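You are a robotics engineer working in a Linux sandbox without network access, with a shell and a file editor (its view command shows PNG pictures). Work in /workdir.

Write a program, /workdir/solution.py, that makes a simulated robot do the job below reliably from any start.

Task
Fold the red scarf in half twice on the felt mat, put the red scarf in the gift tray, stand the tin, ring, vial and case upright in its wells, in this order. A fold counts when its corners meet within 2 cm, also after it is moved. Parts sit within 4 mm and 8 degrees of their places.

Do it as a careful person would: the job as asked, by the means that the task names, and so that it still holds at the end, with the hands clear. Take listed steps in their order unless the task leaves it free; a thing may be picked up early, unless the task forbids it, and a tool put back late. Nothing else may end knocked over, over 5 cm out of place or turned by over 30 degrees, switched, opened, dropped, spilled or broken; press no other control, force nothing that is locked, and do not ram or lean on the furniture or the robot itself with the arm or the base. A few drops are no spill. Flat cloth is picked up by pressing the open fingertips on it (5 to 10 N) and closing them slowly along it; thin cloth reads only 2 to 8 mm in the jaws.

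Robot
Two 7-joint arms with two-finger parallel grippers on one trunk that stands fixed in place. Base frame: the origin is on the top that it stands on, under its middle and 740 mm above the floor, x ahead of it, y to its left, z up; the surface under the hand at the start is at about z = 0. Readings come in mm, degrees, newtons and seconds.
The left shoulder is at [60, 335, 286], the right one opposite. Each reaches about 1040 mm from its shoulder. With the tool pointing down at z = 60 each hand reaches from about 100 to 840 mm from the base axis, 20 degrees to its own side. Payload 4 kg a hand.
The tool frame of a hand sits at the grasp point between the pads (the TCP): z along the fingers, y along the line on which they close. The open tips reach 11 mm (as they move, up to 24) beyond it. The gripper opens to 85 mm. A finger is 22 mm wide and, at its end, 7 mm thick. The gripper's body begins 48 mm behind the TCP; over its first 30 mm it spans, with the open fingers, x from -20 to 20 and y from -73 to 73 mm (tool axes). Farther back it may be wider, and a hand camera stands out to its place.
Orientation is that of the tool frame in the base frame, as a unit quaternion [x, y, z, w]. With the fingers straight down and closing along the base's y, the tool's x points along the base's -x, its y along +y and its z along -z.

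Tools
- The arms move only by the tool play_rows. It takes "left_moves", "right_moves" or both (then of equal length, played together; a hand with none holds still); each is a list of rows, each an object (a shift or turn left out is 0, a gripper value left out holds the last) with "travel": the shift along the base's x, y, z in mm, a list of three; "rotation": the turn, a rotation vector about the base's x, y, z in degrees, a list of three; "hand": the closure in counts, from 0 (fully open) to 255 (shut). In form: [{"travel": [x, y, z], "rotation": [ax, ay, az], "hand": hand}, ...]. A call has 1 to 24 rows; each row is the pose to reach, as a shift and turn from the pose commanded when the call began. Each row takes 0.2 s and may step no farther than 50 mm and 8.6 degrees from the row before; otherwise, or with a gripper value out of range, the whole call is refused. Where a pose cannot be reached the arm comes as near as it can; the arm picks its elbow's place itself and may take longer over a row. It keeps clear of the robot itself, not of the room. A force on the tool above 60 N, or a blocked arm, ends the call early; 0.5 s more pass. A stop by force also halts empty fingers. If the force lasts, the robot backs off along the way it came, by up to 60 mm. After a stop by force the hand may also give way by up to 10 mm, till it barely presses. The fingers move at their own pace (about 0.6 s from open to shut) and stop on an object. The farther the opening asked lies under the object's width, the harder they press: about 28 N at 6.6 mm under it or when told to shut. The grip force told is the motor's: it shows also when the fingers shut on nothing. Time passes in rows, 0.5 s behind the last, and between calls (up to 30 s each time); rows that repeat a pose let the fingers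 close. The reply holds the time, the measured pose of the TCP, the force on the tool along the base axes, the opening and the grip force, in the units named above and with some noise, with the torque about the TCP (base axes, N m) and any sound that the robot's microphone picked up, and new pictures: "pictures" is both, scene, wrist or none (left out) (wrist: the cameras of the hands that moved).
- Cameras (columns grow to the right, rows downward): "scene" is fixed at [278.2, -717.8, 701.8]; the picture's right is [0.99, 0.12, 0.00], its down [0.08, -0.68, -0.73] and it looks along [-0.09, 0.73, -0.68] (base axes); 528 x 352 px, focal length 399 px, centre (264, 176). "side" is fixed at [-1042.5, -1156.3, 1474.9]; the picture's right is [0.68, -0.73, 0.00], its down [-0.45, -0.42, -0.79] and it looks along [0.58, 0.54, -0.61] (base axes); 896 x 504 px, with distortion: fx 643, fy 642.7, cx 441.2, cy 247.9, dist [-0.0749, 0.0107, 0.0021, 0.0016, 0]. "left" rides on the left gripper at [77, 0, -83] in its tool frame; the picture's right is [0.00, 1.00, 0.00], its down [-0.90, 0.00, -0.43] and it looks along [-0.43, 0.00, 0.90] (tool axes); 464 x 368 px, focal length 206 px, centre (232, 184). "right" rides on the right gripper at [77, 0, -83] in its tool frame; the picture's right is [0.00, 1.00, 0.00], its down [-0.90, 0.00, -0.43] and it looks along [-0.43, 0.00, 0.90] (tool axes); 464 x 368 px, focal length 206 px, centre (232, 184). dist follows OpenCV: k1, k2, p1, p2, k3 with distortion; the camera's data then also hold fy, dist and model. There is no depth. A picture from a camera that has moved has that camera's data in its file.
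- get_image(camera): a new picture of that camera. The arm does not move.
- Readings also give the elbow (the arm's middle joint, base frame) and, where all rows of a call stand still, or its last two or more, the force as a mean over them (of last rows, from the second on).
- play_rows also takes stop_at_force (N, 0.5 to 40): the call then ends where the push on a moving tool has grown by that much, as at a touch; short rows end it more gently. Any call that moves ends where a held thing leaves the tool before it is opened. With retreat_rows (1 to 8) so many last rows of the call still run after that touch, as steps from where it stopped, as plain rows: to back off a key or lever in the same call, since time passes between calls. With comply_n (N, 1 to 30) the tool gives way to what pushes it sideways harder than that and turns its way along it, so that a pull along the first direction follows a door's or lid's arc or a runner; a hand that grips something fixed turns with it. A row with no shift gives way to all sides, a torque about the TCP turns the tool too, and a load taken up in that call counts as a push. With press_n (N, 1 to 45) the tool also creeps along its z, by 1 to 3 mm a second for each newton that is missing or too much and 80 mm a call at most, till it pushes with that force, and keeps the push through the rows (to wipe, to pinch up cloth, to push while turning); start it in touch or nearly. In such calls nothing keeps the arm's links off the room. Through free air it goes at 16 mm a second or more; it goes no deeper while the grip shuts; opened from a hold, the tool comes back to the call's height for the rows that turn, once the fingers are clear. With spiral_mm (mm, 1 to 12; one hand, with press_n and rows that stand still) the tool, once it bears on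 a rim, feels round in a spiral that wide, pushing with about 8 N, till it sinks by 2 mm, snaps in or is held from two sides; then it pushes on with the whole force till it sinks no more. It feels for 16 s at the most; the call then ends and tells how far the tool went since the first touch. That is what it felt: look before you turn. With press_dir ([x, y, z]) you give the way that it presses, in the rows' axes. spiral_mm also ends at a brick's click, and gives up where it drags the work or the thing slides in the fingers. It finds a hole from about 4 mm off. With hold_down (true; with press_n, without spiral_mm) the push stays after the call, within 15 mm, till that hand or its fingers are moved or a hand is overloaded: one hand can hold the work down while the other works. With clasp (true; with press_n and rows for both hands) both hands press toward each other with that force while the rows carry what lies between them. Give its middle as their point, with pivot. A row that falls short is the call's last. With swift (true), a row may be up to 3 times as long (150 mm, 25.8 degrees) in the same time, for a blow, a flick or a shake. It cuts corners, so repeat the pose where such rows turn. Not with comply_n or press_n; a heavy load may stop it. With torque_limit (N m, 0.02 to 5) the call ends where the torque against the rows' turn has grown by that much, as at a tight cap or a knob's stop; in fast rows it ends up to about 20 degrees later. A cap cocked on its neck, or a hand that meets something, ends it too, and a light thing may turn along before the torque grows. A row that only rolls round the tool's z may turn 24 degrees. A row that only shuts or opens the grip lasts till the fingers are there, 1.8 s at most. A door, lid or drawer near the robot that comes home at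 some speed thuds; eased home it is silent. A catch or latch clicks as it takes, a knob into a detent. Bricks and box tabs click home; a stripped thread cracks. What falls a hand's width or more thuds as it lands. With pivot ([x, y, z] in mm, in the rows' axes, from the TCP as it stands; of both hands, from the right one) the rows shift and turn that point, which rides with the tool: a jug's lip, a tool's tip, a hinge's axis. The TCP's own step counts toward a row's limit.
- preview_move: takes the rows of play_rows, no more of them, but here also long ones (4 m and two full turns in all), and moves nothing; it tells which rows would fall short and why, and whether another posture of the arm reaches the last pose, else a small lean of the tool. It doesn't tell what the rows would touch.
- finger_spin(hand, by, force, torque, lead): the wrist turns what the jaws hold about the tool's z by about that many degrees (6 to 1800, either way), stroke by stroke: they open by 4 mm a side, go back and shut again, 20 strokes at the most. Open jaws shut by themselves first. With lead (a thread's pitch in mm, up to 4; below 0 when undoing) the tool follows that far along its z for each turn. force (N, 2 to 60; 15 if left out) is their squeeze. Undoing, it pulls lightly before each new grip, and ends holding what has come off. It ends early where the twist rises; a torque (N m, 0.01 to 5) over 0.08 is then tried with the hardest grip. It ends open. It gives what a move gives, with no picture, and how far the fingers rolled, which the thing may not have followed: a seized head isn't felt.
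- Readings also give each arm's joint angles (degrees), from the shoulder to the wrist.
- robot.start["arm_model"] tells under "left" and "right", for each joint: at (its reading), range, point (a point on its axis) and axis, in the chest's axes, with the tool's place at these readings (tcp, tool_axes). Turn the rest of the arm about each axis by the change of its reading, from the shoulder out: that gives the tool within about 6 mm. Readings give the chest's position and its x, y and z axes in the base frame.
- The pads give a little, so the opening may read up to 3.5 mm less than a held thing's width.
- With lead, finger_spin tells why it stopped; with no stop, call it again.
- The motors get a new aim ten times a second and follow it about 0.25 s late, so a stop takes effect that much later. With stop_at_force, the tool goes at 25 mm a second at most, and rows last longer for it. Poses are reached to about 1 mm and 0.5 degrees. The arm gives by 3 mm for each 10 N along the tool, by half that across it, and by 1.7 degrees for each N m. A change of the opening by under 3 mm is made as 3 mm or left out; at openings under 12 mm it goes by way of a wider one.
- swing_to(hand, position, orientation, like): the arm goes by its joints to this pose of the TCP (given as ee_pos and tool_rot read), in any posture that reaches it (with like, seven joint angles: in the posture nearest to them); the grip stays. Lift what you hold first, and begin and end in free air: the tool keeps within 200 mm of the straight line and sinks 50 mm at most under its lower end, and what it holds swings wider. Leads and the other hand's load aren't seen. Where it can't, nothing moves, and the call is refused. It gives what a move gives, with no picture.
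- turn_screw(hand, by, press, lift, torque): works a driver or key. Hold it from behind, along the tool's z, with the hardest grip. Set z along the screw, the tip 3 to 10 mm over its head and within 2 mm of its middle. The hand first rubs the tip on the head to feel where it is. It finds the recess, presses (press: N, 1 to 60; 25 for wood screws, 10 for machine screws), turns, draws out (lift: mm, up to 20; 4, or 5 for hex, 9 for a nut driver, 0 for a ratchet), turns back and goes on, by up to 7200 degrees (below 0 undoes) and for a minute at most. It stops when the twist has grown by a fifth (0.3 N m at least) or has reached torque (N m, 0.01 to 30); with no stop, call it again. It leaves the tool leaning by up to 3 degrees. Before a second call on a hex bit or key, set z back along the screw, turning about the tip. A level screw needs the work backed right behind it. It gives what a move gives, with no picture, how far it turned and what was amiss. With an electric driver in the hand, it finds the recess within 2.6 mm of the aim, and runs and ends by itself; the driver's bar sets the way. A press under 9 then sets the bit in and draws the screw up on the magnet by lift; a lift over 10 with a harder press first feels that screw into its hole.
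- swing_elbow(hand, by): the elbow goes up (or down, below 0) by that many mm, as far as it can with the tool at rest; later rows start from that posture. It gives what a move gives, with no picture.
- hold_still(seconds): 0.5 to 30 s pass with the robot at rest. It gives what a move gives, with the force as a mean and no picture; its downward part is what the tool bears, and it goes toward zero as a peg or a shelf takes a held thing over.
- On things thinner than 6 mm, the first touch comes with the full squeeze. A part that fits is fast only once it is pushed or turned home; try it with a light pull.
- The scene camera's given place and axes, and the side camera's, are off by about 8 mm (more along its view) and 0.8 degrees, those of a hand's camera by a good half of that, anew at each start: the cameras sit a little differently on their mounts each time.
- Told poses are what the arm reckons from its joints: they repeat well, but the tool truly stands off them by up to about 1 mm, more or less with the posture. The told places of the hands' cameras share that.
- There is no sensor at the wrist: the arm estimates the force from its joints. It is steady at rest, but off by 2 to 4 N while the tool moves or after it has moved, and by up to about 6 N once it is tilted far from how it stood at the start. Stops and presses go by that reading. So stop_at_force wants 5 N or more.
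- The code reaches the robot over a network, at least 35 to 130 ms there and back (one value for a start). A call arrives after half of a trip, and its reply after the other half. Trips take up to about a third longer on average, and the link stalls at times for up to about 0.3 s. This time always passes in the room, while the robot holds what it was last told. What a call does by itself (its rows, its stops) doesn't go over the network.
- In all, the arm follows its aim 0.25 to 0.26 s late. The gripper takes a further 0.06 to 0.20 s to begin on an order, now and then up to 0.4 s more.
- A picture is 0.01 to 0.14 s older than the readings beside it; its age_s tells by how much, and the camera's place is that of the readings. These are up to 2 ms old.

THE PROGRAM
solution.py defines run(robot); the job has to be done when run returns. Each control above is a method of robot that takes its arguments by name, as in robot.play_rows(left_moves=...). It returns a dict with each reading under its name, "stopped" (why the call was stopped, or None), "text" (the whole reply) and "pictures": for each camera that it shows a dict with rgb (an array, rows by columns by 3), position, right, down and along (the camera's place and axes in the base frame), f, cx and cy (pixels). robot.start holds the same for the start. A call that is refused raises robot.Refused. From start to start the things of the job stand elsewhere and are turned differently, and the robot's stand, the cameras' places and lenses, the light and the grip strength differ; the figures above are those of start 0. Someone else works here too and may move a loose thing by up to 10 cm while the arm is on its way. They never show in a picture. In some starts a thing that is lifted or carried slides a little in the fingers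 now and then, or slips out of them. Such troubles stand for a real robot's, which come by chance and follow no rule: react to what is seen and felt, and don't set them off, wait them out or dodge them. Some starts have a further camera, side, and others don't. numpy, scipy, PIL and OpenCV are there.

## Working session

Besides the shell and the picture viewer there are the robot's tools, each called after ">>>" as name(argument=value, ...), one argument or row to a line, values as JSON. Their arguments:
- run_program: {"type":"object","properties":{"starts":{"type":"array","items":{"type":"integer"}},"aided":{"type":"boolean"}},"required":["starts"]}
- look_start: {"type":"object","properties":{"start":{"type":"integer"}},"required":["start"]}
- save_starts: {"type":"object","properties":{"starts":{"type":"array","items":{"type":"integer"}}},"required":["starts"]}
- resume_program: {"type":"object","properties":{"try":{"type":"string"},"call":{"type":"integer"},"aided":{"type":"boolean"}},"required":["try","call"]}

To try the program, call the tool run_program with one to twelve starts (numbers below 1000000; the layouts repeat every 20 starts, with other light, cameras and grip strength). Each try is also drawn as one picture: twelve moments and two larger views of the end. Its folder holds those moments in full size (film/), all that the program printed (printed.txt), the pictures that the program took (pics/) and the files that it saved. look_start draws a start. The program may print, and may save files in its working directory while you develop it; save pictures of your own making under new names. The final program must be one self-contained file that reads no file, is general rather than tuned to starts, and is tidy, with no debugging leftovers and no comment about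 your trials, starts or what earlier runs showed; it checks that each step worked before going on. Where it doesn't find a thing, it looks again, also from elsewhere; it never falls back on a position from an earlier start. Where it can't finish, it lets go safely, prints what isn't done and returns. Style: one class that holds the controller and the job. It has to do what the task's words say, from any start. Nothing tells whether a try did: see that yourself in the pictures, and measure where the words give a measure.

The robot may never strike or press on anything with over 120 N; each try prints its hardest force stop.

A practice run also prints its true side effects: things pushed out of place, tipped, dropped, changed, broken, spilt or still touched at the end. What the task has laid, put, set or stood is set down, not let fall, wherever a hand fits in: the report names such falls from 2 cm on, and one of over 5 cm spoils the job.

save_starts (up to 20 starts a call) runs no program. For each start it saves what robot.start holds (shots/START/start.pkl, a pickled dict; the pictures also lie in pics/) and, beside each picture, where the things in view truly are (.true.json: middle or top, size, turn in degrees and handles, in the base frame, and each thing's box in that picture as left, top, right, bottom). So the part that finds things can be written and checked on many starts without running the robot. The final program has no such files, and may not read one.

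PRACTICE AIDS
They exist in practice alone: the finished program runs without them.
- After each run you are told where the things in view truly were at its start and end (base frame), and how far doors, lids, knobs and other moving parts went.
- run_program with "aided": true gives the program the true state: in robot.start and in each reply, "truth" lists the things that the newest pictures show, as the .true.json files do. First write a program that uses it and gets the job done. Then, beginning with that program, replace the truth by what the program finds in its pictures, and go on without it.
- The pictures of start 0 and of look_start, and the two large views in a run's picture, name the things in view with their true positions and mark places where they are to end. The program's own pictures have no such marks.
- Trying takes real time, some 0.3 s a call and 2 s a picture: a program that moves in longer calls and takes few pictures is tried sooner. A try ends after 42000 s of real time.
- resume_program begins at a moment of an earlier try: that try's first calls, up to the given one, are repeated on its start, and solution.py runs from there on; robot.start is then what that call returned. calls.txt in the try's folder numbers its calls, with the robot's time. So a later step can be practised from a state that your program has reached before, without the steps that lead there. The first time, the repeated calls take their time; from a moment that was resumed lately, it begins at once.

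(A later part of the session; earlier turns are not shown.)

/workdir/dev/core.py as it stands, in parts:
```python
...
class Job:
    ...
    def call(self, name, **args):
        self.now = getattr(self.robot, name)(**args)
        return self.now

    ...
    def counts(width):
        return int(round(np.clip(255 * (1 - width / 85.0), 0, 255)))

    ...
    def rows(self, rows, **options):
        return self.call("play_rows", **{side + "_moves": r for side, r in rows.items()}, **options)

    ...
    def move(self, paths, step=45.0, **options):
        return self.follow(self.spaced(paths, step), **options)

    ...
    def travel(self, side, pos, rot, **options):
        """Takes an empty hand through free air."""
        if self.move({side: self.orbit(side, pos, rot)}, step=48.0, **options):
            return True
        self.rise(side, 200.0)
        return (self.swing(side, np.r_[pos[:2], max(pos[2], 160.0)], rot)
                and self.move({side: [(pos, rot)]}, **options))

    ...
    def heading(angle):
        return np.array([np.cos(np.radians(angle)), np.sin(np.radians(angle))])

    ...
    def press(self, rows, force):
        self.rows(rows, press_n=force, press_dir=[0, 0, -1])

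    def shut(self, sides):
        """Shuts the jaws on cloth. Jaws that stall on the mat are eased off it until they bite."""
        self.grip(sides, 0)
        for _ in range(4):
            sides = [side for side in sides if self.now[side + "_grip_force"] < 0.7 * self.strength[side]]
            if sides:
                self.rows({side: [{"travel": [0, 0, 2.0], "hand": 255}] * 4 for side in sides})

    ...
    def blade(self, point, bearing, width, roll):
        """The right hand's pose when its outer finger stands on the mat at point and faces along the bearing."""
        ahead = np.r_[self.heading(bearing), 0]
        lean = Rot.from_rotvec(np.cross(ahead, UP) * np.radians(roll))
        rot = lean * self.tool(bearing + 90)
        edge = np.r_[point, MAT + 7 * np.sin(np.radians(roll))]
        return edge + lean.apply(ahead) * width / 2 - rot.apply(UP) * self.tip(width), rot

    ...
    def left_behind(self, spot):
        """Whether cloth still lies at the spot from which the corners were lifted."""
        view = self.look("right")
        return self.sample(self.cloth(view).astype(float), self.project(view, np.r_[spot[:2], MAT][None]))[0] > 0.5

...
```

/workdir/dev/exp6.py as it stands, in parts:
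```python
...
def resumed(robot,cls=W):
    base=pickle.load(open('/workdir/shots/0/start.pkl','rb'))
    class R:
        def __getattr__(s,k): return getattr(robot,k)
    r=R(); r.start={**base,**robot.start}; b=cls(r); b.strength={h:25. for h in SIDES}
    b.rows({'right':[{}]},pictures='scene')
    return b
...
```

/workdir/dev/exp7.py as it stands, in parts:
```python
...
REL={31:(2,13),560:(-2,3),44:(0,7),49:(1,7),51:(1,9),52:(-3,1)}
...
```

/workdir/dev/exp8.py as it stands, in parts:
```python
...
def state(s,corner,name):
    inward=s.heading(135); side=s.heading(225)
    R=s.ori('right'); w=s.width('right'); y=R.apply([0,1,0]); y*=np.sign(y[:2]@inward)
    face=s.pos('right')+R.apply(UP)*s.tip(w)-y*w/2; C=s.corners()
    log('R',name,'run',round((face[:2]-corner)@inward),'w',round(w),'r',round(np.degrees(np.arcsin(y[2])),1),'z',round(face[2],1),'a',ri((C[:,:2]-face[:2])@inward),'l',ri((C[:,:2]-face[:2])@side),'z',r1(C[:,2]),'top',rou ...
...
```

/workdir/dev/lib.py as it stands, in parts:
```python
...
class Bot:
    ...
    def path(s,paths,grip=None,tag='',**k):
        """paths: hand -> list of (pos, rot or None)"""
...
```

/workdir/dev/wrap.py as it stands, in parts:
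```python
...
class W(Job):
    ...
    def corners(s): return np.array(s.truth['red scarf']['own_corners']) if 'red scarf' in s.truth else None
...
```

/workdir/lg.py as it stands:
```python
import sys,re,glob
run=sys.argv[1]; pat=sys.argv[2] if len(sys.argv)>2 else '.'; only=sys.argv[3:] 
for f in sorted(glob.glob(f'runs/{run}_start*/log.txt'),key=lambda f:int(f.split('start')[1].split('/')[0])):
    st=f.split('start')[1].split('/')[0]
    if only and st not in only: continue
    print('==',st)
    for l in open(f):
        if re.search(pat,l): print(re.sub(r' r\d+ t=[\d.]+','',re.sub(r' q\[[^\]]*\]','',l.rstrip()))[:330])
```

```bash
cd /workdir
cat > dev/exp10.py <<'E'
from exp8 import *
class G(W):
    def setup(s):
        s.c=s.corners()[0,:2]-REL[START]; s.u=s.heading(135)
    def P(s,run,w=64,roll=8,dz=0.):
        pos,rot=s.blade(s.c+run*s.u,135.,w,roll); return pos+dz*UP,rot
    def land(s,a,force):
        start,rot=s.P(*a)
        if s.pos('right')[2]>60: s.travel('right',start+35*UP,rot,grip=a[1]); s.move({'right':[start+2*UP]},step=14.)
        else: s.move({'right':[s.pos('right')+4*UP,np.r_[s.pos('right')[:2]-6*s.u,start[2]+14],(start+14*UP,rot),start+2.5*UP]},step=12.,grip=a[1])
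        s.press({'right':[{}]*5},force)
    def go(s,a,pts,force=None,step=6.,name=''):
        start,rot=s.P(*a); rows=[]; a=np.array(list(a)+[0]*(4-len(a)),float)
        for b in pts:
            b=np.array(list(b)+[0]*(4-len(b)),float)
            for q in np.linspace(a,b,max(1,int(np.ceil((np.abs(b-a)/(step,8,3,step)).max())))+1)[1:]:
                pos,turn=s.P(*q); rows.append({'hand':s.counts(q[1]),'travel':(pos-start).tolist(),'rotation':np.degrees((turn*rot.inv()).as_rotvec()).tolist()})
            a=b
        s.rows({'right':rows},pictures='wrist',**({'press_n':force,'press_dir':[0,0,-1]} if force else {})); state(s,s.c,name)
    def tips(s): return (s.corners()[:,:2]-s.c)@s.u
    def finish(s):
        s.shut(['right']); spot=s.pos('right')
        s.move({'right':[spot+np.r_[s.u*run,up] for run,up in ((3,15),(20,40),(55,55))]},step=15.); s.left_behind(spot)
    def close(s,a,end=102):
        s.go(a,[(end-58,64,8)]*(a[0]<end-58)+[(end-26,32,8),(end-6,12,0),(end,6,0)],12.,8.,'close'); s.finish()
def ramp(s):
    s.setup(); a=(-6,64,8); s.land(a,6.)
    s.go(a,[(0,64,8,1.2),(40,64,8,5.0)],None,5.,'ramp')
    t=s.tips()[1]; a=(t+8,64,8); s.land(a,15.); s.go(a,[(t+45,64,8)],15.,8.,'clamp'); s.close((t+45,64,8),max(102,t+103))
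def strokes(s,n=3,at=18):
    s.setup()
    for k in range(n):
        a=(at,64,8); s.land(a,13.); s.go(a,[(at+42,64,8)],13.,9.,'stroke')
    a=(s.tips().min()-16,64,8); s.land(a,12.); s.close(a,108)
E
cat > solution.py <<'E'
import sys; sys.path.insert(0,'/workdir/dev')
from exp10 import *
def run(robot):
    (strokes,ramp)[RUN%2](resumed(robot,G))
E
```

```text
(no output)
```

>>> resume_program(
  try="055_start560",
  call=52,
  aided=true,
)

```text
start 560: the program crashed; ended at 133 s after 8 calls; force stops 0; side effects: neckerchief is still touched; picture: runs/135_start560/film.png
truly, at the start (base frame, mm): red scarf middle [400.0, 353.0, 3.0], its own corners [[220.0, 533.0, 3.0], [220.0, 173.0, 3.0], [580.0, 173.0, 3.0], [580.0, 533.0, 3.0]], 100% lying open; felt mat top [460.0, 373.0, 3.0], turned 90.0 degrees; gift tray top [292.0, -38.0, 4.0], turned 90.0 degrees; hair pin tin middle [81.0, -224.0, 13.0], turned -163.0 degrees; wooden scarf ring middle [187.0, -309.0, 13.0], turned 4.0 degrees; glitter vial middle [101.0, -143.0, 21.0], turned -26.0 degrees; brooch case middle [392.0, -306.0, 15.0], turned -133.0 degrees; small wicker basket middle [504.0, -79.0, 20.0], turned -91.0 degrees; gift tray middle [292.0, -78.0, 15.0], turned -90.0 degrees; bare hair stick middle [232.0, -447.0, 22.0], turned -90.0 degrees
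truly, at the end (base frame, mm): red scarf middle [373.0, 243.0, 14.0], its own corners [[415.0, 201.0, 43.0], [411.0, 212.0, 3.0], [408.0, 202.0, 27.0], [418.0, 200.0, 34.0]], 20% lying open; felt mat top [460.0, 373.0, 3.0], turned 90.0 degrees; gift tray top [292.0, -38.0, 4.0], turned 90.0 degrees; hair pin tin middle [81.0, -224.0, 13.0], turned -163.0 degrees; wooden scarf ring middle [187.0, -309.0, 13.0], turned 4.0 degrees; glitter vial middle [101.0, -143.0, 21.0], turned -26.0 degrees; brooch case middle [392.0, -306.0, 15.0], turned -133.0 degrees; small wicker basket middle [504.0, -79.0, 20.0], turned -91.0 degrees; gift tray middle [292.0, -78.0, 15.0], turned -90.0 degrees; folded teal t-shirt middle [345.0, 768.0, 31.0], turned -89.0 degrees; folded teal t-shirt middle [355.0, 772.0, 10.0], turned -91.0 degrees
Traceback (most recent call last):
  File "solution.py", line 4, in run
    (strokes,ramp)[RUN%2](resumed(robot,G))
    ~~~~~~~~~~~~~~~~~~~~~^^^^^^^^^^^^^^^^^^
  File "/workdir/dev/exp10.py", line 29, in ramp
    t=s.tips()[1]; a=(t+8,64,8); s.land(a,15.); s.go(a,[(t+45,64,8)],15.,8.,'clamp'); s.close((t+45,64,8),max(102,t+103))
                                                                                      ~~~~~~~^^^^^^^^^^^^^^^^^^^^^^^^^^^^
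  File "/workdir/dev/exp10.py", line 25, in close
    s.go(a,[(end-58,64,8)]*(a[0]<end-58)+[(end-26,32,8),(end-6,12,0),(end,6,0)],12.,8.,'close'); s.finish()
           ~~~~~~~~~~~~~~~^^~~~~~~~~~~~~
TypeError: can't multiply sequence by non-int of type 'numpy.bool'
```

>>> resume_program(
  try="055_start560",
  call=52,
  aided=true,
)

```text
start 560: the program crashed; ended at 140 s after 13 calls; force stops 0; side effects: none; picture: runs/136_start560/film.png
truly, at the start (base frame, mm): red scarf middle [400.0, 353.0, 3.0], its own corners [[220.0, 533.0, 3.0], [220.0, 173.0, 3.0], [580.0, 173.0, 3.0], [580.0, 533.0, 3.0]], 100% lying open; felt mat top [460.0, 373.0, 3.0], turned 90.0 degrees; gift tray top [292.0, -38.0, 4.0], turned 90.0 degrees; hair pin tin middle [81.0, -224.0, 13.0], turned -163.0 degrees; wooden scarf ring middle [187.0, -309.0, 13.0], turned 4.0 degrees; glitter vial middle [101.0, -143.0, 21.0], turned -26.0 degrees; brooch case middle [392.0, -306.0, 15.0], turned -133.0 degrees; small wicker basket middle [504.0, -79.0, 20.0], turned -91.0 degrees; gift tray middle [292.0, -78.0, 15.0], turned -90.0 degrees; bare hair stick middle [232.0, -447.0, 22.0], turned -90.0 degrees
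truly, at the end (base frame, mm): red scarf middle [367.0, 250.0, 9.0], its own corners [[417.0, 183.0, 3.0], [423.0, 199.0, 3.0], [417.0, 193.0, 3.0], [418.0, 192.0, 3.0]], 23% lying open; felt mat top [460.0, 373.0, 3.0], turned 90.0 degrees; gift tray top [292.0, -38.0, 4.0], turned 90.0 degrees; hair pin tin middle [81.0, -224.0, 13.0], turned -163.0 degrees; wooden scarf ring middle [187.0, -309.0, 13.0], turned 4.0 degrees; glitter vial middle [101.0, -143.0, 21.0], turned -26.0 degrees; brooch case middle [392.0, -306.0, 15.0], turned -133.0 degrees; small wicker basket middle [504.0, -79.0, 20.0], turned -91.0 degrees; gift tray middle [292.0, -78.0, 15.0], turned -90.0 degrees; folded teal t-shirt middle [345.0, 768.0, 31.0], turned -89.0 degrees; folded teal t-shirt middle [355.0, 772.0, 10.0], turned -91.0 degrees
Traceback (most recent call last):
  File "solution.py", line 4, in run
    (strokes,ramp)[RUN%2](resumed(robot,G))
    ~~~~~~~~~~~~~~~~~~~~~^^^^^^^^^^^^^^^^^^
  File "/workdir/dev/exp10.py", line 34, in strokes
    a=(s.tips().min()-16,64,8); s.land(a,12.); s.close(a,108)
                                               ~~~~~~~^^^^^^^
  File "/workdir/dev/exp10.py", line 25, in close
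    s.go(a,[(end-58,64,8)]*(a[0]<end-58)+[(end-26,32,8),(end-6,12,0),(end,6,0)],12.,8.,'close'); s.finish()
           ~~~~~~~~~~~~~~~^^~~~~~~~~~~~~
TypeError: can't multiply sequence by non-int of type 'numpy.bool'
```

```bash
cd /workdir; ls runs | tail -2; for r in 135 136; do python3 lg.py $r '^R'; done
```

```text
135_start560
136_start560
== 560
R ramp run 39 w 64 r 7.8 z 5.1 a [1,1,2,2] l [0,-6,2,-1] z [5.0,4.0,3.0,3.0] top 34
R clamp run 79 w 72 r 8.1 z -9.9 a [-2,8,3,-5] l [0,-5,5,-1] z [43.0,3.0,27.0,34.0] top 58
== 560
R stroke run 54 w 71 r 7.7 z -5.2 a [11,12,10,12] l [-2,-4,-1,-3] z [3.0,3.0,3.0,3.0] top 29
R stroke run 75 w 68 r 6.3 z 5.1 a [1,0,-1,1] l [2,-6,0,-1] z [4.0,3.0,3.0,4.0] top 34
R stroke run 58 w 68 r 8.0 z 4.8 a [3,12,12,9] l [8,-7,1,1] z [4.0,3.0,3.0,3.0] top 27
```

```bash
cd /workdir
python3 - <<'E'
s=open('dev/exp10.py').read()
s=s.replace("*(a[0]<end-58)","*int(a[0]<end-58)")
s+="""
def lift(s,h,dive=True,roll=8,w=64):
    s.setup(); a=(-6,w,roll); s.land(a,6.)
    s.go(a,[(0,w,roll,2.),(40,w,roll,h)],None,5.,'ramp'); a=(40,w,roll,h)
    s.go(a,[(52,w,roll,1.)],None,6.,'dive')
    s.go((52,w,roll),[(80,34,8),(98,12,0),(104,6,0)],12.,8.,'close'); s.finish()
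"""
open('dev/exp10.py','w').write(s)
E
cat > solution.py <<'E'
import sys; sys.path.insert(0,'/workdir/dev')
from exp10 import *
def run(robot):
    lift(resumed(robot,G),(9.,6.)[RUN%2])
E
```

```text
(no output)
```

>>> resume_program(
  try="055_start560",
  call=52,
  aided=true,
)

```text
start 560: the program ran to its end; ended at 134 s after 10 calls; force stops 0; side effects: neckerchief is still touched; picture: runs/137_start560/film.png
truly, at the start (base frame, mm): red scarf middle [400.0, 353.0, 3.0], its own corners [[220.0, 533.0, 3.0], [220.0, 173.0, 3.0], [580.0, 173.0, 3.0], [580.0, 533.0, 3.0]], 100% lying open; felt mat top [460.0, 373.0, 3.0], turned 90.0 degrees; gift tray top [292.0, -38.0, 4.0], turned 90.0 degrees; hair pin tin middle [81.0, -224.0, 13.0], turned -163.0 degrees; wooden scarf ring middle [187.0, -309.0, 13.0], turned 4.0 degrees; glitter vial middle [101.0, -143.0, 21.0], turned -26.0 degrees; brooch case middle [392.0, -306.0, 15.0], turned -133.0 degrees; small wicker basket middle [504.0, -79.0, 20.0], turned -91.0 degrees; gift tray middle [292.0, -78.0, 15.0], turned -90.0 degrees; bare hair stick middle [232.0, -447.0, 22.0], turned -90.0 degrees
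truly, at the end (base frame, mm): red scarf middle [345.0, 270.0, 30.0], its own corners [[353.0, 259.0, 53.0], [357.0, 263.0, 51.0], [352.0, 258.0, 52.0], [354.0, 260.0, 53.0]], 16% lying open; felt mat top [460.0, 373.0, 3.0], turned 90.0 degrees; gift tray top [292.0, -38.0, 4.0], turned 90.0 degrees; hair pin tin middle [81.0, -224.0, 13.0], turned -163.0 degrees; wooden scarf ring middle [187.0, -309.0, 13.0], turned 4.0 degrees; glitter vial middle [101.0, -143.0, 21.0], turned -26.0 degrees; brooch case middle [392.0, -306.0, 15.0], turned -133.0 degrees; small wicker basket middle [504.0, -79.0, 20.0], turned -91.0 degrees; gift tray middle [292.0, -78.0, 15.0], turned -90.0 degrees; folded teal t-shirt middle [345.0, 768.0, 31.0], turned -89.0 degrees; folded teal t-shirt middle [355.0, 772.0, 10.0], turned -91.0 degrees
```

>>> resume_program(
  try="055_start560",
  call=52,
  aided=true,
)

```text
start 560: the program ran to its end; ended at 141 s after 11 calls; force stops 0; side effects: neckerchief is still touched; picture: runs/138_start560/film.png
truly, at the start (base frame, mm): red scarf middle [400.0, 353.0, 3.0], its own corners [[220.0, 533.0, 3.0], [220.0, 173.0, 3.0], [580.0, 173.0, 3.0], [580.0, 533.0, 3.0]], 100% lying open; felt mat top [460.0, 373.0, 3.0], turned 90.0 degrees; gift tray top [292.0, -38.0, 4.0], turned 90.0 degrees; hair pin tin middle [81.0, -224.0, 13.0], turned -163.0 degrees; wooden scarf ring middle [187.0, -309.0, 13.0], turned 4.0 degrees; glitter vial middle [101.0, -143.0, 21.0], turned -26.0 degrees; brooch case middle [392.0, -306.0, 15.0], turned -133.0 degrees; small wicker basket middle [504.0, -79.0, 20.0], turned -91.0 degrees; gift tray middle [292.0, -78.0, 15.0], turned -90.0 degrees; bare hair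 stick middle [232.0, -447.0, 22.0], turned -90.0 degrees
truly, at the end (base frame, mm): red scarf middle [348.0, 267.0, 32.0], its own corners [[354.0, 259.0, 56.0], [365.0, 248.0, 51.0], [352.0, 257.0, 57.0], [354.0, 260.0, 56.0]], 14% lying open; felt mat top [460.0, 373.0, 3.0], turned 90.0 degrees; gift tray top [292.0, -38.0, 4.0], turned 90.0 degrees; hair pin tin middle [81.0, -224.0, 13.0], turned -163.0 degrees; wooden scarf ring middle [187.0, -309.0, 13.0], turned 4.0 degrees; glitter vial middle [101.0, -143.0, 21.0], turned -26.0 degrees; brooch case middle [392.0, -306.0, 15.0], turned -133.0 degrees; small wicker basket middle [504.0, -79.0, 20.0], turned -91.0 degrees; gift tray middle [292.0, -78.0, 15.0], turned -90.0 degrees; folded teal t-shirt middle [345.0, 768.0, 31.0], turned -89.0 degrees; folded teal t-shirt middle [355.0, 772.0, 10.0], turned -91.0 degrees
```

```bash
cd /workdir; for r in 137 138; do python3 lg.py $r '^R'; done
```

```text
== 560
R ramp run 39 w 64 r 7.9 z 6.5 a [1,1,2,2] l [-1,-7,1,-2] z [7.0,5.0,5.0,5.0] top 36
R dive run 48 w 65 r 7.5 z 4.8 a [1,1,1,1] l [0,-7,1,-1] z [5.0,4.0,4.0,4.0] top 39
R close run 102 w 5 r 0.0 z 5.1 a [1,1,1,1] l [0,-6,2,-2] z [7.0,5.0,6.0,7.0] top 44
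R lifted 0 w2.4 [[-1,-1],[3,3],[-2,-2],[0,0]] z [53,51,52,53] max 7 top 90 op 0.16
== 560
R ramp run 39 w 64 r 7.9 z 9.3 a [1,-10,3,2] l [0,-1,3,0] z [9.0,5.0,7.0,8.0] top 38
R dive run 48 w 66 r 7.5 z 6.0 a [1,-14,2,2] l [0,-1,4,-1] z [6.0,3.0,4.0,5.0] top 40
R close run 102 w 6 r -0.1 z 5.2 a [1,-13,2,2] l [0,-1,3,0] z [8.0,4.0,8.0,8.0] top 44
R lifted 0 w2.4 [[-2,3],[9,-8],[-4,1],[-2,4]] z [56,51,57,56] max 17 top 92 op 0.14
```

```bash
cd /workdir
cat > solution.py <<'E'
import sys; sys.path.insert(0,'/workdir/dev')
from exp10 import *
def run(robot):
    lift(resumed(robot,G),6.)
E
```

```text
(no output)
```

>>> resume_program(
  try="109_start51",
  call=52,
  aided=true,
)

```text
start 51: the program ran to its end; ended at 129 s after 10 calls; force stops 0; side effects: neckerchief is still touched; picture: runs/139_start51/film.png
truly, at the start (base frame, mm): red scarf middle [400.0, 53.0, 3.0], its own corners [[220.0, 233.0, 3.0], [220.0, -127.0, 3.0], [580.0, -127.0, 3.0], [580.0, 233.0, 3.0]], 100% lying open; felt mat top [460.0, 73.0, 3.0], turned 90.0 degrees; gift tray top [292.0, -337.0, 4.0], turned 90.0 degrees; hair pin tin middle [389.0, -616.0, 13.0], turned -72.0 degrees; wooden scarf ring middle [167.0, -580.0, 13.0], turned 93.0 degrees; glitter vial middle [100.0, -637.0, 21.0], turned 35.0 degrees; brooch case middle [513.0, -626.0, 15.0], turned 39.0 degrees; bare hair stick middle [232.0, -822.0, 22.0], turned -90.0 degrees; bare hair stick middle [232.0, -784.0, 22.0], turned -90.0 degrees; bare hair stick middle [232.0, -746.0, 22.0], turned -90.0 degrees; stick rest middle [210.0, -785.0, 11.0], turned -90.0 degrees; spacer bead middle [160.0, -930.0, 8.0], turned -90.0 degrees; pearl bead middle [210.0, -930.0, 11.0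], turned -90.0 degrees; pearl bead middle [260.0, -930.0, 11.0], turned -90.0 degrees; bead tray middle [210.0, -1030.0, 5.0], turned -90.0 degrees
truly, at the end (base frame, mm): red scarf middle [345.0, 40.0, 33.0], its own corners [[364.0, 43.0, 64.0], [369.0, 17.0, 47.0], [358.0, 23.0, 50.0], [357.0, 36.0, 57.0]], 14% lying open; felt mat top [460.0, 73.0, 3.0], turned 90.0 degrees; gift tray top [292.0, -337.0, 4.0], turned 90.0 degrees; hair pin tin middle [389.0, -616.0, 13.0], turned -72.0 degrees; wooden scarf ring middle [167.0, -580.0, 13.0], turned 93.0 degrees; glitter vial middle [100.0, -637.0, 21.0], turned 35.0 degrees; brooch case middle [513.0, -626.0, 15.0], turned 39.0 degrees; folded teal t-shirt middle [345.0, 468.0, 31.0], turned -89.0 degrees; folded teal t-shirt middle [355.0, 472.0, 10.0], turned -91.0 degrees
```

>>> resume_program(
  try="109_start52",
  call=52,
  aided=true,
)

```text
start 52: the program ran to its end; ended at 132 s after 10 calls; force stops 0; side effects: neckerchief is still touched; picture: runs/140_start52/film.png
truly, at the start (base frame, mm): red scarf middle [350.0, 3.0, 3.0], its own corners [[170.0, 183.0, 3.0], [170.0, -177.0, 3.0], [530.0, -177.0, 3.0], [530.0, 183.0, 3.0]], 100% lying open; felt mat top [410.0, 23.0, 3.0], turned 90.0 degrees; gift tray top [242.0, -388.0, 4.0], turned 90.0 degrees; hair pin tin middle [75.0, -614.0, 13.0], turned 163.0 degrees; wooden scarf ring middle [369.0, -690.0, 13.0], turned 30.0 degrees; glitter vial middle [468.0, -695.0, 21.0], turned -77.0 degrees; brooch case middle [290.0, -664.0, 15.0], turned -11.0 degrees; bare hair stick middle [182.0, -797.0, 22.0], turned -90.0 degrees; bare hair stick middle [182.0, -835.0, 22.0], turned -90.0 degrees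; bare hair stick middle [182.0, -873.0, 22.0], turned -90.0 degrees; stick rest middle [160.0, -835.0, 11.0], turned -90.0 degrees; pearl bead middle [210.0, -980.0, 11.0], turned -90.0 degrees; pearl bead middle [160.0, -980.0, 11.0], turned -90.0 degrees; spacer bead middle [110.0, -980.0, 8.0], turned -90.0 degrees; bead tray middle [160.0, -1080.0, 5.0], turned -90.0 degrees; gift tray middle [242.0, -428.0, 15.0], turned -90.0 degrees
truly, at the end (base frame, mm): red scarf middle [365.0, 26.0, 19.0], its own corners [[374.0, 19.0, 64.0], [457.0, -52.0, 4.0], [455.0, -53.0, 4.0], [389.0, 8.0, 51.0]], 25% lying open; felt mat top [410.0, 23.0, 3.0], turned 90.0 degrees; gift tray top [242.0, -388.0, 4.0], turned 90.0 degrees; hair pin tin middle [75.0, -614.0, 13.0], turned 163.0 degrees; wooden scarf ring middle [369.0, -690.0, 13.0], turned 30.0 degrees; glitter vial middle [468.0, -695.0, 21.0], turned -77.0 degrees; brooch case middle [290.0, -664.0, 15.0], turned -11.0 degrees; folded teal t-shirt middle [295.0, 418.0, 31.0], turned -89.0 degrees; folded teal t-shirt middle [305.0, 422.0, 10.0], turned -91.0 degrees; teal t-shirt middle [598.0, 502.0, 40.0], its own corners (two of the hem, then the upper outer ends) [[519.0, 497.0, 9.0], [591.0, 506.0, 9.0], [647.0, 403.0, 9.0], [543.0, 579.0, 9.0]], the middle of its top edge [682.0, 479.0, 13.0], 20% lying open; wicker basket middle [595.0, 492.0, 45.0], turned -90.0 degrees
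```

>>> resume_program(
  try="109_start49",
  call=52,
  aided=true,
)

```text
start 49: the program ran to its end; ended at 141 s after 12 calls; force stops 0; side effects: neckerchief is still touched; picture: runs/141_start49/film.png
truly, at the start (base frame, mm): red scarf middle [350.0, -97.0, 3.0], its own corners [[170.0, 83.0, 3.0], [170.0, -277.0, 3.0], [530.0, -277.0, 3.0], [530.0, 83.0, 3.0]], 100% lying open; felt mat top [410.0, -77.0, 3.0], turned 90.0 degrees; gift tray top [242.0, -487.0, 4.0], turned 90.0 degrees; hair pin tin middle [11.0, -748.0, 13.0], turned 102.0 degrees; wooden scarf ring middle [230.0, -786.0, 13.0], turned 177.0 degrees; glitter vial middle [86.0, -677.0, 21.0], turned -39.0 degrees; brooch case middle [464.0, -746.0, 15.0], turned -91.0 degrees; small wicker basket middle [462.0, -536.0, 20.0], turned -96.0 degrees; gift tray middle [242.0, -527.0, 15.0], turned -90.0 degrees
truly, at the end (base frame, mm): red scarf middle [349.0, -44.0, 37.0], its own corners [[362.0, -43.0, 65.0], [371.0, -58.0, 51.0], [359.0, -46.0, 61.0], [356.0, -49.0, 61.0]], 13% lying open; felt mat top [410.0, -77.0, 3.0], turned 90.0 degrees; gift tray top [242.0, -487.0, 4.0], turned 90.0 degrees; hair pin tin middle [11.0, -748.0, 13.0], turned 102.0 degrees; wooden scarf ring middle [230.0, -786.0, 13.0], turned 177.0 degrees; glitter vial middle [86.0, -677.0, 21.0], turned -39.0 degrees; brooch case middle [464.0, -746.0, 15.0], turned -91.0 degrees; folded teal t-shirt middle [295.0, 318.0, 31.0], turned -89.0 degrees; folded teal t-shirt middle [305.0, 322.0, 10.0], turned -91.0 degrees; teal t-shirt middle [598.0, 402.0, 40.0], its own corners (two of the hem, then the upper outer ends) [[519.0, 397.0, 9.0], [591.0, 406.0, 9.0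], [647.0, 304.0, 9.0], [543.0, 479.0, 9.0]], the middle of its top edge [682.0, 380.0, 13.0], 20% lying open; wicker basket middle [595.0, 393.0, 45.0], turned -90.0 degrees
```

```bash
cd /workdir; for r in 139 140 141; do python3 lg.py $r '^R'; grep -h ' land \]' runs/${r}_start*/log.txt | tail -1 | sed 's/ q\[.*//'; done;  grep -h ' land \]' runs/137_start*/log.txt | tail -1 | sed 's/ q\[.*//'
```

```text
== 51
R ramp run 40 w 64 r 7.8 z 7.3 a [2,-16,-9,1] l [-8,3,6,-2] z [9.0,3.0,4.0,6.0] top 35
R dive run 49 w 65 r 7.2 z 6.2 a [1,-20,-11,1] l [-10,3,5,-2] z [10.0,3.0,4.0,5.0] top 39
R close run 104 w 5 r -0.0 z 4.9 a [0,-23,-10,1] l [-13,0,6,-2] z [14.0,3.0,5.0,7.0] top 48
R lifted 0 w1.9 [[2,13],[7,-13],[-4,-7],[-5,6]] z [64,47,50,57] max 31 top 96 op 0.14
[4 land ] r5 t=118.2 r[454.0,-63.3,24.8] F[1,0,6] w64.8 g2
== 52
R ramp run 40 w 64 r 8.2 z 8.5 a [1,-28,-28,-20] l [1,-9,-4,1] z [7.0,4.0,4.0,7.0] top 36
R dive run 50 w 65 r 7.7 z 6.5 a [1,-37,-37,-21] l [1,-8,-4,0] z [5.0,4.0,4.0,5.0] top 38
R close run 70 w 34 r 6.7 z 6.6 a [1,-37,-35,-20] l [2,-6,-3,-1] z [7.0,4.0,7.0,5.0] top 36
R lifted 1 w2.0 [[-45,38],[38,-32],[36,-34],[-30,28]] z [64,4,4,51] max 125 top 89 op 0.25
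[4 land ] r4 t=121.9 r[457.7,-65.1,25.3] F[-1,-2,6] w64.7 g1
== 49
R ramp run 41 w 64 r 8.0 z 7.7 a [1,-16,3,1] l [-5,-4,1,3] z [9.0,4.0,4.0,7.0] top 37
R dive run 50 w 65 r 7.5 z 6.0 a [2,-18,5,1] l [-6,-2,0,3] z [8.0,4.0,5.0,7.0] top 41
R close run 105 w 6 r -0.3 z 4.9 a [1,-19,2,1] l [-7,-3,-3,2] z [12.0,4.0,8.0,8.0] top 49
R lifted 0 w2.4 [[0,6],[9,-9],[-3,3],[-6,0]] z [65,52,61,61] max 22 top 101 op 0.13
[4 land ] r7 t=123.6 r[454.9,-147.2,25.3] F[1,-1,4] w64.3 g1
[4 land ] r8 t=124.4 r[451.0,161.0,25.3] F[1,-1,6] w65.1 g1
```

```bash
cd /workdir
grep -h ' go \]' runs/140_start52/log.txt | tail -1 | sed 's/ q\[[^]]*\]//' | cut -c1-400
cat >> dev/exp10.py <<'E'
def two(s,w=64,roll=7.5,top=3.2,end=28,drag=52,back=14):
    s.setup(); start,rot=s.P(-8,w,roll)
    s.travel('right',start+35*UP,rot,grip=w); s.move({'right':[start+3*UP]},step=14.)
    s.move({'right':[s.P(-8,w,roll,-1.),s.P(-2,w,roll,-.8),s.P(end,w,roll,top),s.P(end+4,w,roll,-1.)]},step=5.,pictures='wrist'); state(s,s.c,'ramp')
    s.go((end+4,w,roll),[(drag,w,roll)],11.,7.,'drag')
    s.move({'right':[s.pos('right')+7*UP,s.P(back,64,8,7.),s.P(back,64,8,2.)]},step=10.,grip=64,pictures='wrist'); state(s,s.c,'back')
    s.press({'right':[{}]*4},12.); s.close((back,64,8),104)
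E
cat > solution.py <<'E'
import sys; sys.path.insert(0,'/workdir/dev')
from exp10 import *
def run(robot):
    two(resumed(robot,G))
E
```

```text
[7 go ] r15 t=127.1 r[415.8,-20.0,30.3] F[-1,1,1] w34.4 g0 S[[424,-31,7],[457,-52,4],[453,-53,7],[441,-44,5]] top36 op0.25 stopped in row 4 (right hand): the held thing left the tool; the commanded pose is now the measured one
```

>>> resume_program(
  try="109_start51",
  call=52,
  aided=true,
)

```text
start 51: the program ran to its end; ended at 133 s after 11 calls; force stops 0; side effects: neckerchief is still touched; picture: runs/142_start51/film.png
truly, at the start (base frame, mm): red scarf middle [400.0, 53.0, 3.0], its own corners [[220.0, 233.0, 3.0], [220.0, -127.0, 3.0], [580.0, -127.0, 3.0], [580.0, 233.0, 3.0]], 100% lying open; felt mat top [460.0, 73.0, 3.0], turned 90.0 degrees; gift tray top [292.0, -337.0, 4.0], turned 90.0 degrees; hair pin tin middle [389.0, -616.0, 13.0], turned -72.0 degrees; wooden scarf ring middle [167.0, -580.0, 13.0], turned 93.0 degrees; glitter vial middle [100.0, -637.0, 21.0], turned 35.0 degrees; brooch case middle [513.0, -626.0, 15.0], turned 39.0 degrees; bare hair stick middle [232.0, -822.0, 22.0], turned -90.0 degrees; bare hair stick middle [232.0, -784.0, 22.0], turned -90.0 degrees; bare hair stick middle [232.0, -746.0, 22.0], turned -90.0 degrees; stick rest middle [210.0, -785.0, 11.0], turned -90.0 degrees; spacer bead middle [160.0, -930.0, 8.0], turned -90.0 degrees; pearl bead middle [210.0, -930.0, 11.0], turned -90.0 degrees; pearl bead middle [260.0, -930.0, 11.0], turned -90.0 degrees; bead tray middle [210.0, -1030.0, 5.0], turned -90.0 degrees
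truly, at the end (base frame, mm): red scarf middle [336.0, 45.0, 35.0], its own corners [[361.0, 45.0, 55.0], [353.0, 33.0, 51.0], [350.0, 34.0, 54.0], [354.0, 38.0, 60.0]], 15% lying open; felt mat top [460.0, 73.0, 3.0], turned 90.0 degrees; gift tray top [292.0, -337.0, 4.0], turned 90.0 degrees; hair pin tin middle [389.0, -616.0, 13.0], turned -72.0 degrees; wooden scarf ring middle [167.0, -580.0, 13.0], turned 93.0 degrees; glitter vial middle [100.0, -637.0, 21.0], turned 35.0 degrees; brooch case middle [513.0, -626.0, 15.0], turned 39.0 degrees; folded teal t-shirt middle [345.0, 468.0, 31.0], turned -89.0 degrees; folded teal t-shirt middle [355.0, 472.0, 10.0], turned -91.0 degrees
```

>>> resume_program(
  try="109_start52",
  call=52,
  aided=true,
)

```text
start 52: the program ran to its end; ended at 135 s after 11 calls; force stops 0; side effects: neckerchief is still touched; picture: runs/143_start52/film.png
truly, at the start (base frame, mm): red scarf middle [350.0, 3.0, 3.0], its own corners [[170.0, 183.0, 3.0], [170.0, -177.0, 3.0], [530.0, -177.0, 3.0], [530.0, 183.0, 3.0]], 100% lying open; felt mat top [410.0, 23.0, 3.0], turned 90.0 degrees; gift tray top [242.0, -388.0, 4.0], turned 90.0 degrees; hair pin tin middle [75.0, -614.0, 13.0], turned 163.0 degrees; wooden scarf ring middle [369.0, -690.0, 13.0], turned 30.0 degrees; glitter vial middle [468.0, -695.0, 21.0], turned -77.0 degrees; brooch case middle [290.0, -664.0, 15.0], turned -11.0 degrees; bare hair stick middle [182.0, -797.0, 22.0], turned -90.0 degrees; bare hair stick middle [182.0, -835.0, 22.0], turned -90.0 degrees; bare hair stick middle [182.0, -873.0, 22.0], turned -90.0 degrees; stick rest middle [160.0, -835.0, 11.0], turned -90.0 degrees; pearl bead middle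 [210.0, -980.0, 11.0], turned -90.0 degrees; pearl bead middle [160.0, -980.0, 11.0], turned -90.0 degrees; spacer bead middle [110.0, -980.0, 8.0], turned -90.0 degrees; bead tray middle [160.0, -1080.0, 5.0], turned -90.0 degrees; gift tray middle [242.0, -428.0, 15.0], turned -90.0 degrees
truly, at the end (base frame, mm): red scarf middle [338.0, 51.0, 31.0], its own corners [[352.0, 48.0, 69.0], [358.0, 42.0, 46.0], [359.0, 40.0, 46.0], [353.0, 35.0, 48.0]], 14% lying open; felt mat top [410.0, 23.0, 3.0], turned 90.0 degrees; gift tray top [242.0, -388.0, 4.0], turned 90.0 degrees; hair pin tin middle [75.0, -614.0, 13.0], turned 163.0 degrees; wooden scarf ring middle [369.0, -690.0, 13.0], turned 30.0 degrees; glitter vial middle [468.0, -695.0, 21.0], turned -77.0 degrees; brooch case middle [290.0, -664.0, 15.0], turned -11.0 degrees; folded teal t-shirt middle [295.0, 418.0, 31.0], turned -89.0 degrees; folded teal t-shirt middle [305.0, 422.0, 10.0], turned -91.0 degrees; teal t-shirt middle [598.0, 502.0, 40.0], its own corners (two of the hem, then the upper outer ends) [[519.0, 497.0, 9.0], [591.0, 506.0, 9.0], [647.0, 403.0, 9.0], [543.0, 579.0, 9.0]], the middle of its top edge [682.0, 479.0, 13.0], 20% lying open; wicker basket middle [595.0, 492.0, 45.0], turned -90.0 degrees
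```

>>> resume_program(
  try="055_start560",
  call=52,
  aided=true,
)

```text
start 560: the program ran to its end; ended at 148 s after 15 calls; force stops 0; side effects: neckerchief is still touched; picture: runs/144_start560/film.png
truly, at the start (base frame, mm): red scarf middle [400.0, 353.0, 3.0], its own corners [[220.0, 533.0, 3.0], [220.0, 173.0, 3.0], [580.0, 173.0, 3.0], [580.0, 533.0, 3.0]], 100% lying open; felt mat top [460.0, 373.0, 3.0], turned 90.0 degrees; gift tray top [292.0, -38.0, 4.0], turned 90.0 degrees; hair pin tin middle [81.0, -224.0, 13.0], turned -163.0 degrees; wooden scarf ring middle [187.0, -309.0, 13.0], turned 4.0 degrees; glitter vial middle [101.0, -143.0, 21.0], turned -26.0 degrees; brooch case middle [392.0, -306.0, 15.0], turned -133.0 degrees; small wicker basket middle [504.0, -79.0, 20.0], turned -91.0 degrees; gift tray middle [292.0, -78.0, 15.0], turned -90.0 degrees; bare hair stick middle [232.0, -447.0, 22.0], turned -90.0 degrees
truly, at the end (base frame, mm): red scarf middle [359.0, 251.0, 16.0], its own corners [[380.0, 221.0, 74.0], [394.0, 220.0, 13.0], [379.0, 231.0, 35.0], [377.0, 229.0, 45.0]], 19% lying open; felt mat top [460.0, 373.0, 3.0], turned 90.0 degrees; gift tray top [292.0, -38.0, 4.0], turned 90.0 degrees; hair pin tin middle [81.0, -224.0, 13.0], turned -163.0 degrees; wooden scarf ring middle [187.0, -309.0, 13.0], turned 4.0 degrees; glitter vial middle [101.0, -143.0, 21.0], turned -26.0 degrees; brooch case middle [392.0, -306.0, 15.0], turned -133.0 degrees; small wicker basket middle [504.0, -79.0, 20.0], turned -91.0 degrees; gift tray middle [292.0, -78.0, 15.0], turned -90.0 degrees; folded teal t-shirt middle [345.0, 768.0, 31.0], turned -89.0 degrees; folded teal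 t-shirt middle [355.0, 772.0, 10.0], turned -91.0 degrees
```

```bash
cd /workdir; for r in 142 143 144; do python3 lg.py $r '^R'; done
```

```text
== 51
R ramp run 30 w 64 r 7.4 z 6.1 a [1,-18,-17,0] l [-8,3,6,-1] z [7.0,3.0,3.0,4.0] top 29
R drag run 48 w 65 r 6.8 z 5.9 a [3,-15,-14,0] l [-8,2,6,-2] z [9.0,3.0,3.0,5.0] top 35
R back run 17 w 64 r 8.7 z 4.7 a [2,16,12,19] l [-11,0,2,-4] z [3.0,3.0,4.0,10.0] top 30
R close run 107 w 6 r 0.7 z 4.5 a [1,0,1,1] l [-12,1,3,-2] z [6.0,4.0,5.0,11.0] top 45
R lifted 0 w2.9 [[6,8],[-2,-4],[-4,-4],[0,0]] z [55,51,54,60] max 16 top 92 op 0.15
== 52
R ramp run 30 w 65 r 7.1 z 6.6 a [1,-19,-18,-13] l [2,-5,-4,2] z [6.0,3.0,3.0,4.0] top 30
R drag run 47 w 65 r 6.7 z 6.1 a [1,-18,-18,-13] l [3,-4,-2,2] z [8.0,3.0,3.0,4.0] top 33
R back run 30 w 64 r 8.1 z 6.7 a [0,-10,-14,-12] l [1,-5,-6,2] z [10.0,3.0,3.0,4.0] top 30
R close run 117 w 6 r -0.1 z 5.1 a [1,-11,-13,-12] l [-6,-6,-5,2] z [19.0,3.0,4.0,4.0] top 42
R lifted 0 w2.5 [[-4,7],[2,1],[4,-1],[-2,-6]] z [69,46,46,48] max 25 top 92 op 0.14
== 560
R ramp run 31 w 65 r 7.5 z 6.1 a [1,-10,1,2] l [-1,-3,0,-2] z [6.0,3.0,4.0,4.0] top 31
R drag run 48 w 66 r 6.7 z 5.7 a [2,-10,6,2] l [-2,-4,-1,-3] z [7.0,3.0,4.0,5.0] top 40
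R back run 13 w 66 r 8.7 z 2.3 a [9,-1,11,9] l [-2,-4,0,-3] z [8.0,3.0,4.0,6.0] top 36
R close run 68 w 80 r 0.8 z -7.9 a [5,18,14,9] l [3,-3,-2,-3] z [33.0,3.0,23.0,28.0] top 54
R lifted 1 w2.0 [[-2,-4],[12,-5],[-4,6],[-6,4]] z [74,14,35,45] max 62 top 79 op 0.19
```

```bash
cd /workdir
cat >> dev/exp10.py <<'E'
def two(s,w=64,roll=7.5,top=2.6,end=24,drag=44):
    s.setup(); start,rot=s.P(-8,w,roll)
    s.travel('right',start+35*UP,rot,grip=w); s.move({'right':[start+3*UP]},step=14.)
    s.move({'right':[s.P(-8,w,roll,-1.),s.P(0,w,roll,-.8),s.P(end,w,roll,top),s.P(end+4,w,roll,-1.)]},step=5.)
    s.go((end+4,w,roll),[(drag,w,roll)],10.,7.,'drag')
    s.rows({'right':[{'travel':np.r_[-s.u*a,b].tolist()} for a,b in ((6,8),(12,22),(30,24))]})
    s.move({'right':[s.P(-8,64,8,20.),s.P(-8,64,8,2.)]},step=14.,grip=64,pictures='wrist'); state(s,s.c,'back')
    s.press({'right':[{}]*4},12.); s.close((-8,64,8),100)
E
```

```text
(no output)
```

>>> resume_program(
  try="109_start51",
  call=52,
  aided=true,
)

```text
start 51: the program ran to its end; ended at 133 s after 12 calls; force stops 0; side effects: neckerchief is still touched; picture: runs/145_start51/film.png
truly, at the start (base frame, mm): red scarf middle [400.0, 53.0, 3.0], its own corners [[220.0, 233.0, 3.0], [220.0, -127.0, 3.0], [580.0, -127.0, 3.0], [580.0, 233.0, 3.0]], 100% lying open; felt mat top [460.0, 73.0, 3.0], turned 90.0 degrees; gift tray top [292.0, -337.0, 4.0], turned 90.0 degrees; hair pin tin middle [389.0, -616.0, 13.0], turned -72.0 degrees; wooden scarf ring middle [167.0, -580.0, 13.0], turned 93.0 degrees; glitter vial middle [100.0, -637.0, 21.0], turned 35.0 degrees; brooch case middle [513.0, -626.0, 15.0], turned 39.0 degrees; bare hair stick middle [232.0, -822.0,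 22.0], turned -90.0 degrees; bare hair stick middle [232.0, -784.0, 22.0], turned -90.0 degrees; bare hair stick middle [232.0, -746.0, 22.0], turned -90.0 degrees; stick rest middle [210.0, -785.0, 11.0], turned -90.0 degrees; spacer bead middle [160.0, -930.0, 8.0], turned -90.0 degrees; pearl bead middle [210.0, -930.0, 11.0], turned -90.0 degrees; pearl bead middle [260.0, -930.0, 11.0], turned -90.0 degrees; bead tray middle [210.0, -1030.0, 5.0], turned -90.0 degrees
truly, at the end (base frame, mm): red scarf middle [344.0, 38.0, 34.0], its own corners [[365.0, 37.0, 53.0], [359.0, 25.0, 50.0], [353.0, 25.0, 53.0], [360.0, 33.0, 53.0]], 14% lying open; felt mat top [460.0, 73.0, 3.0], turned 90.0 degrees; gift tray top [292.0, -337.0, 4.0], turned 90.0 degrees; hair pin tin middle [389.0, -616.0, 13.0], turned -72.0 degrees; wooden scarf ring middle [167.0, -580.0, 13.0], turned 93.0 degrees; glitter vial middle [100.0, -637.0, 21.0], turned 35.0 degrees; brooch case middle [513.0, -626.0, 15.0], turned 39.0 degrees; folded teal t-shirt middle [345.0, 468.0, 31.0], turned -89.0 degrees; folded teal t-shirt middle [355.0, 472.0, 10.0], turned -91.0 degrees
```

>>> resume_program(
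  try="109_start52",
  call=52,
  aided=true,
)

```text
start 52: the program ran to its end; ended at 136 s after 12 calls; force stops 0; side effects: neckerchief is still touched; picture: runs/146_start52/film.png
truly, at the start (base frame, mm): red scarf middle [350.0, 3.0, 3.0], its own corners [[170.0, 183.0, 3.0], [170.0, -177.0, 3.0], [530.0, -177.0, 3.0], [530.0, 183.0, 3.0]], 100% lying open; felt mat top [410.0, 23.0, 3.0], turned 90.0 degrees; gift tray top [242.0, -388.0, 4.0], turned 90.0 degrees; hair pin tin middle [75.0, -614.0, 13.0], turned 163.0 degrees; wooden scarf ring middle [369.0, -690.0, 13.0], turned 30.0 degrees; glitter vial middle [468.0, -695.0, 21.0], turned -77.0 degrees; brooch case middle [290.0, -664.0, 15.0], turned -11.0 degrees; bare hair stick middle [182.0, -797.0, 22.0], turned -90.0 degrees; bare hair stick middle [182.0, -835.0, 22.0], turned -90.0 degrees; bare hair stick middle [182.0, -873.0, 22.0], turned -90.0 degrees; stick rest middle [160.0, -835.0, 11.0], turned -90.0 degrees; pearl bead middle [210.0, -980.0, 11.0], turned -90.0 degrees; pearl bead middle [160.0, -980.0, 11.0], turned -90.0 degrees; spacer bead middle [110.0, -980.0, 8.0], turned -90.0 degrees; bead tray middle [160.0, -1080.0, 5.0], turned -90.0 degrees; gift tray middle [242.0, -428.0, 15.0], turned -90.0 degrees
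truly, at the end (base frame, mm): red scarf middle [351.0, 36.0, 29.0], its own corners [[360.0, 28.0, 53.0], [367.0, 35.0, 52.0], [364.0, 33.0, 53.0], [360.0, 28.0, 52.0]], 15% lying open; felt mat top [410.0, 23.0, 3.0], turned 90.0 degrees; gift tray top [242.0, -388.0, 4.0], turned 90.0 degrees; hair pin tin middle [75.0, -614.0, 13.0], turned 163.0 degrees; wooden scarf ring middle [369.0, -690.0, 13.0], turned 30.0 degrees; glitter vial middle [468.0, -695.0, 21.0], turned -77.0 degrees; brooch case middle [290.0, -664.0, 15.0], turned -11.0 degrees; folded teal t-shirt middle [295.0, 418.0, 31.0], turned -89.0 degrees; folded teal t-shirt middle [305.0, 422.0, 10.0], turned -91.0 degrees; teal t-shirt middle [598.0, 502.0, 40.0], its own corners (two of the hem, then the upper outer ends) [[519.0, 497.0, 9.0], [591.0, 506.0, 9.0], [647.0, 403.0, 9.0], [543.0, 579.0, 9.0]], the middle of its top edge [682.0, 479.0, 13.0], 20% lying open; wicker basket middle [595.0, 492.0, 45.0], turned -90.0 degrees
```

>>> resume_program(
  try="055_start560",
  call=52,
  aided=true,
)

```text
start 560: the program ran to its end; ended at 139 s after 12 calls; force stops 0; side effects: neckerchief is still touched; picture: runs/147_start560/film.png
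truly, at the start (base frame, mm): red scarf middle [400.0, 353.0, 3.0], its own corners [[220.0, 533.0, 3.0], [220.0, 173.0, 3.0], [580.0, 173.0, 3.0], [580.0, 533.0, 3.0]], 100% lying open; felt mat top [460.0, 373.0, 3.0], turned 90.0 degrees; gift tray top [292.0, -38.0, 4.0], turned 90.0 degrees; hair pin tin middle [81.0, -224.0, 13.0], turned -163.0 degrees; wooden scarf ring middle [187.0, -309.0, 13.0], turned 4.0 degrees; glitter vial middle [101.0, -143.0, 21.0], turned -26.0 degrees; brooch case middle [392.0, -306.0, 15.0], turned -133.0 degrees; small wicker basket middle [504.0, -79.0, 20.0], turned -91.0 degrees; gift tray middle [292.0, -78.0, 15.0], turned -90.0 degrees; bare hair stick middle [232.0, -447.0, 22.0], turned -90.0 degrees
truly, at the end (base frame, mm): red scarf middle [349.0, 264.0, 32.0], its own corners [[357.0, 256.0, 51.0], [359.0, 255.0, 48.0], [356.0, 255.0, 51.0], [356.0, 256.0, 51.0]], 15% lying open; felt mat top [460.0, 373.0, 3.0], turned 90.0 degrees; gift tray top [292.0, -38.0, 4.0], turned 90.0 degrees; hair pin tin middle [81.0, -224.0, 13.0], turned -163.0 degrees; wooden scarf ring middle [187.0, -309.0, 13.0], turned 4.0 degrees; glitter vial middle [101.0, -143.0, 21.0], turned -26.0 degrees; brooch case middle [392.0, -306.0, 15.0], turned -133.0 degrees; small wicker basket middle [504.0, -79.0, 20.0], turned -91.0 degrees; gift tray middle [292.0, -78.0, 15.0], turned -90.0 degrees; folded teal t-shirt middle [345.0, 768.0, 31.0], turned -89.0 degrees; folded teal t-shirt middle [355.0, 772.0, 10.0], turned -91.0 degrees
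```

```bash
cd /workdir; for r in 145 146 147; do python3 lg.py $r '^R'; done
```

```text
== 51
R drag run 39 w 65 r 6.9 z 5.8 a [2,-9,-6,-1] l [-7,3,5,-2] z [7.0,3.0,3.0,4.0] top 35
R back run -8 w 64 r 7.8 z 5.7 a [18,29,31,34] l [-10,1,5,-5] z [3.0,3.0,5.0,7.0] top 29
R close run 98 w 6 r -0.4 z 4.6 a [1,-1,1,1] l [-8,4,9,-1] z [4.0,4.0,4.0,5.0] top 47
R lifted 0 w2.9 [[6,7],[0,-5],[-6,-5],[1,3]] z [53,50,53,53] max 17 top 93 op 0.14
== 52
R drag run 40 w 65 r 6.7 z 6.2 a [1,-8,-6,-3] l [2,-7,-4,2] z [5.0,3.0,3.0,4.0] top 31
R back run -8 w 64 r 8.1 z 6.9 a [35,38,40,37] l [1,-9,-6,0] z [4.0,4.0,4.0,4.0] top 30
R close run 101 w 4 r 0.2 z 5.0 a [1,2,1,1] l [4,-7,-3,3] z [5.0,4.0,5.0,4.0] top 40
R lifted 0 w2.5 [[-3,-3],[4,4],[1,2],[-3,-3]] z [53,52,53,52] max 10 top 87 op 0.15
== 560
R drag run 40 w 66 r 6.8 z 5.6 a [1,-5,1,2] l [0,-3,3,-1] z [6.0,3.0,5.0,5.0] top 37
R back run -9 w 64 r 7.6 z 6.8 a [18,36,23,19] l [-3,-3,1,-2] z [4.0,3.0,3.0,3.0] top 26
R close run 96 w 6 r -0.1 z 5.0 a [1,0,1,1] l [-1,-3,1,0] z [5.0,4.0,6.0,6.0] top 43
R lifted 0 w2.9 [[0,0],[2,0],[-1,0],[-1,0]] z [51,48,51,51] max 4 top 87 op 0.15
```

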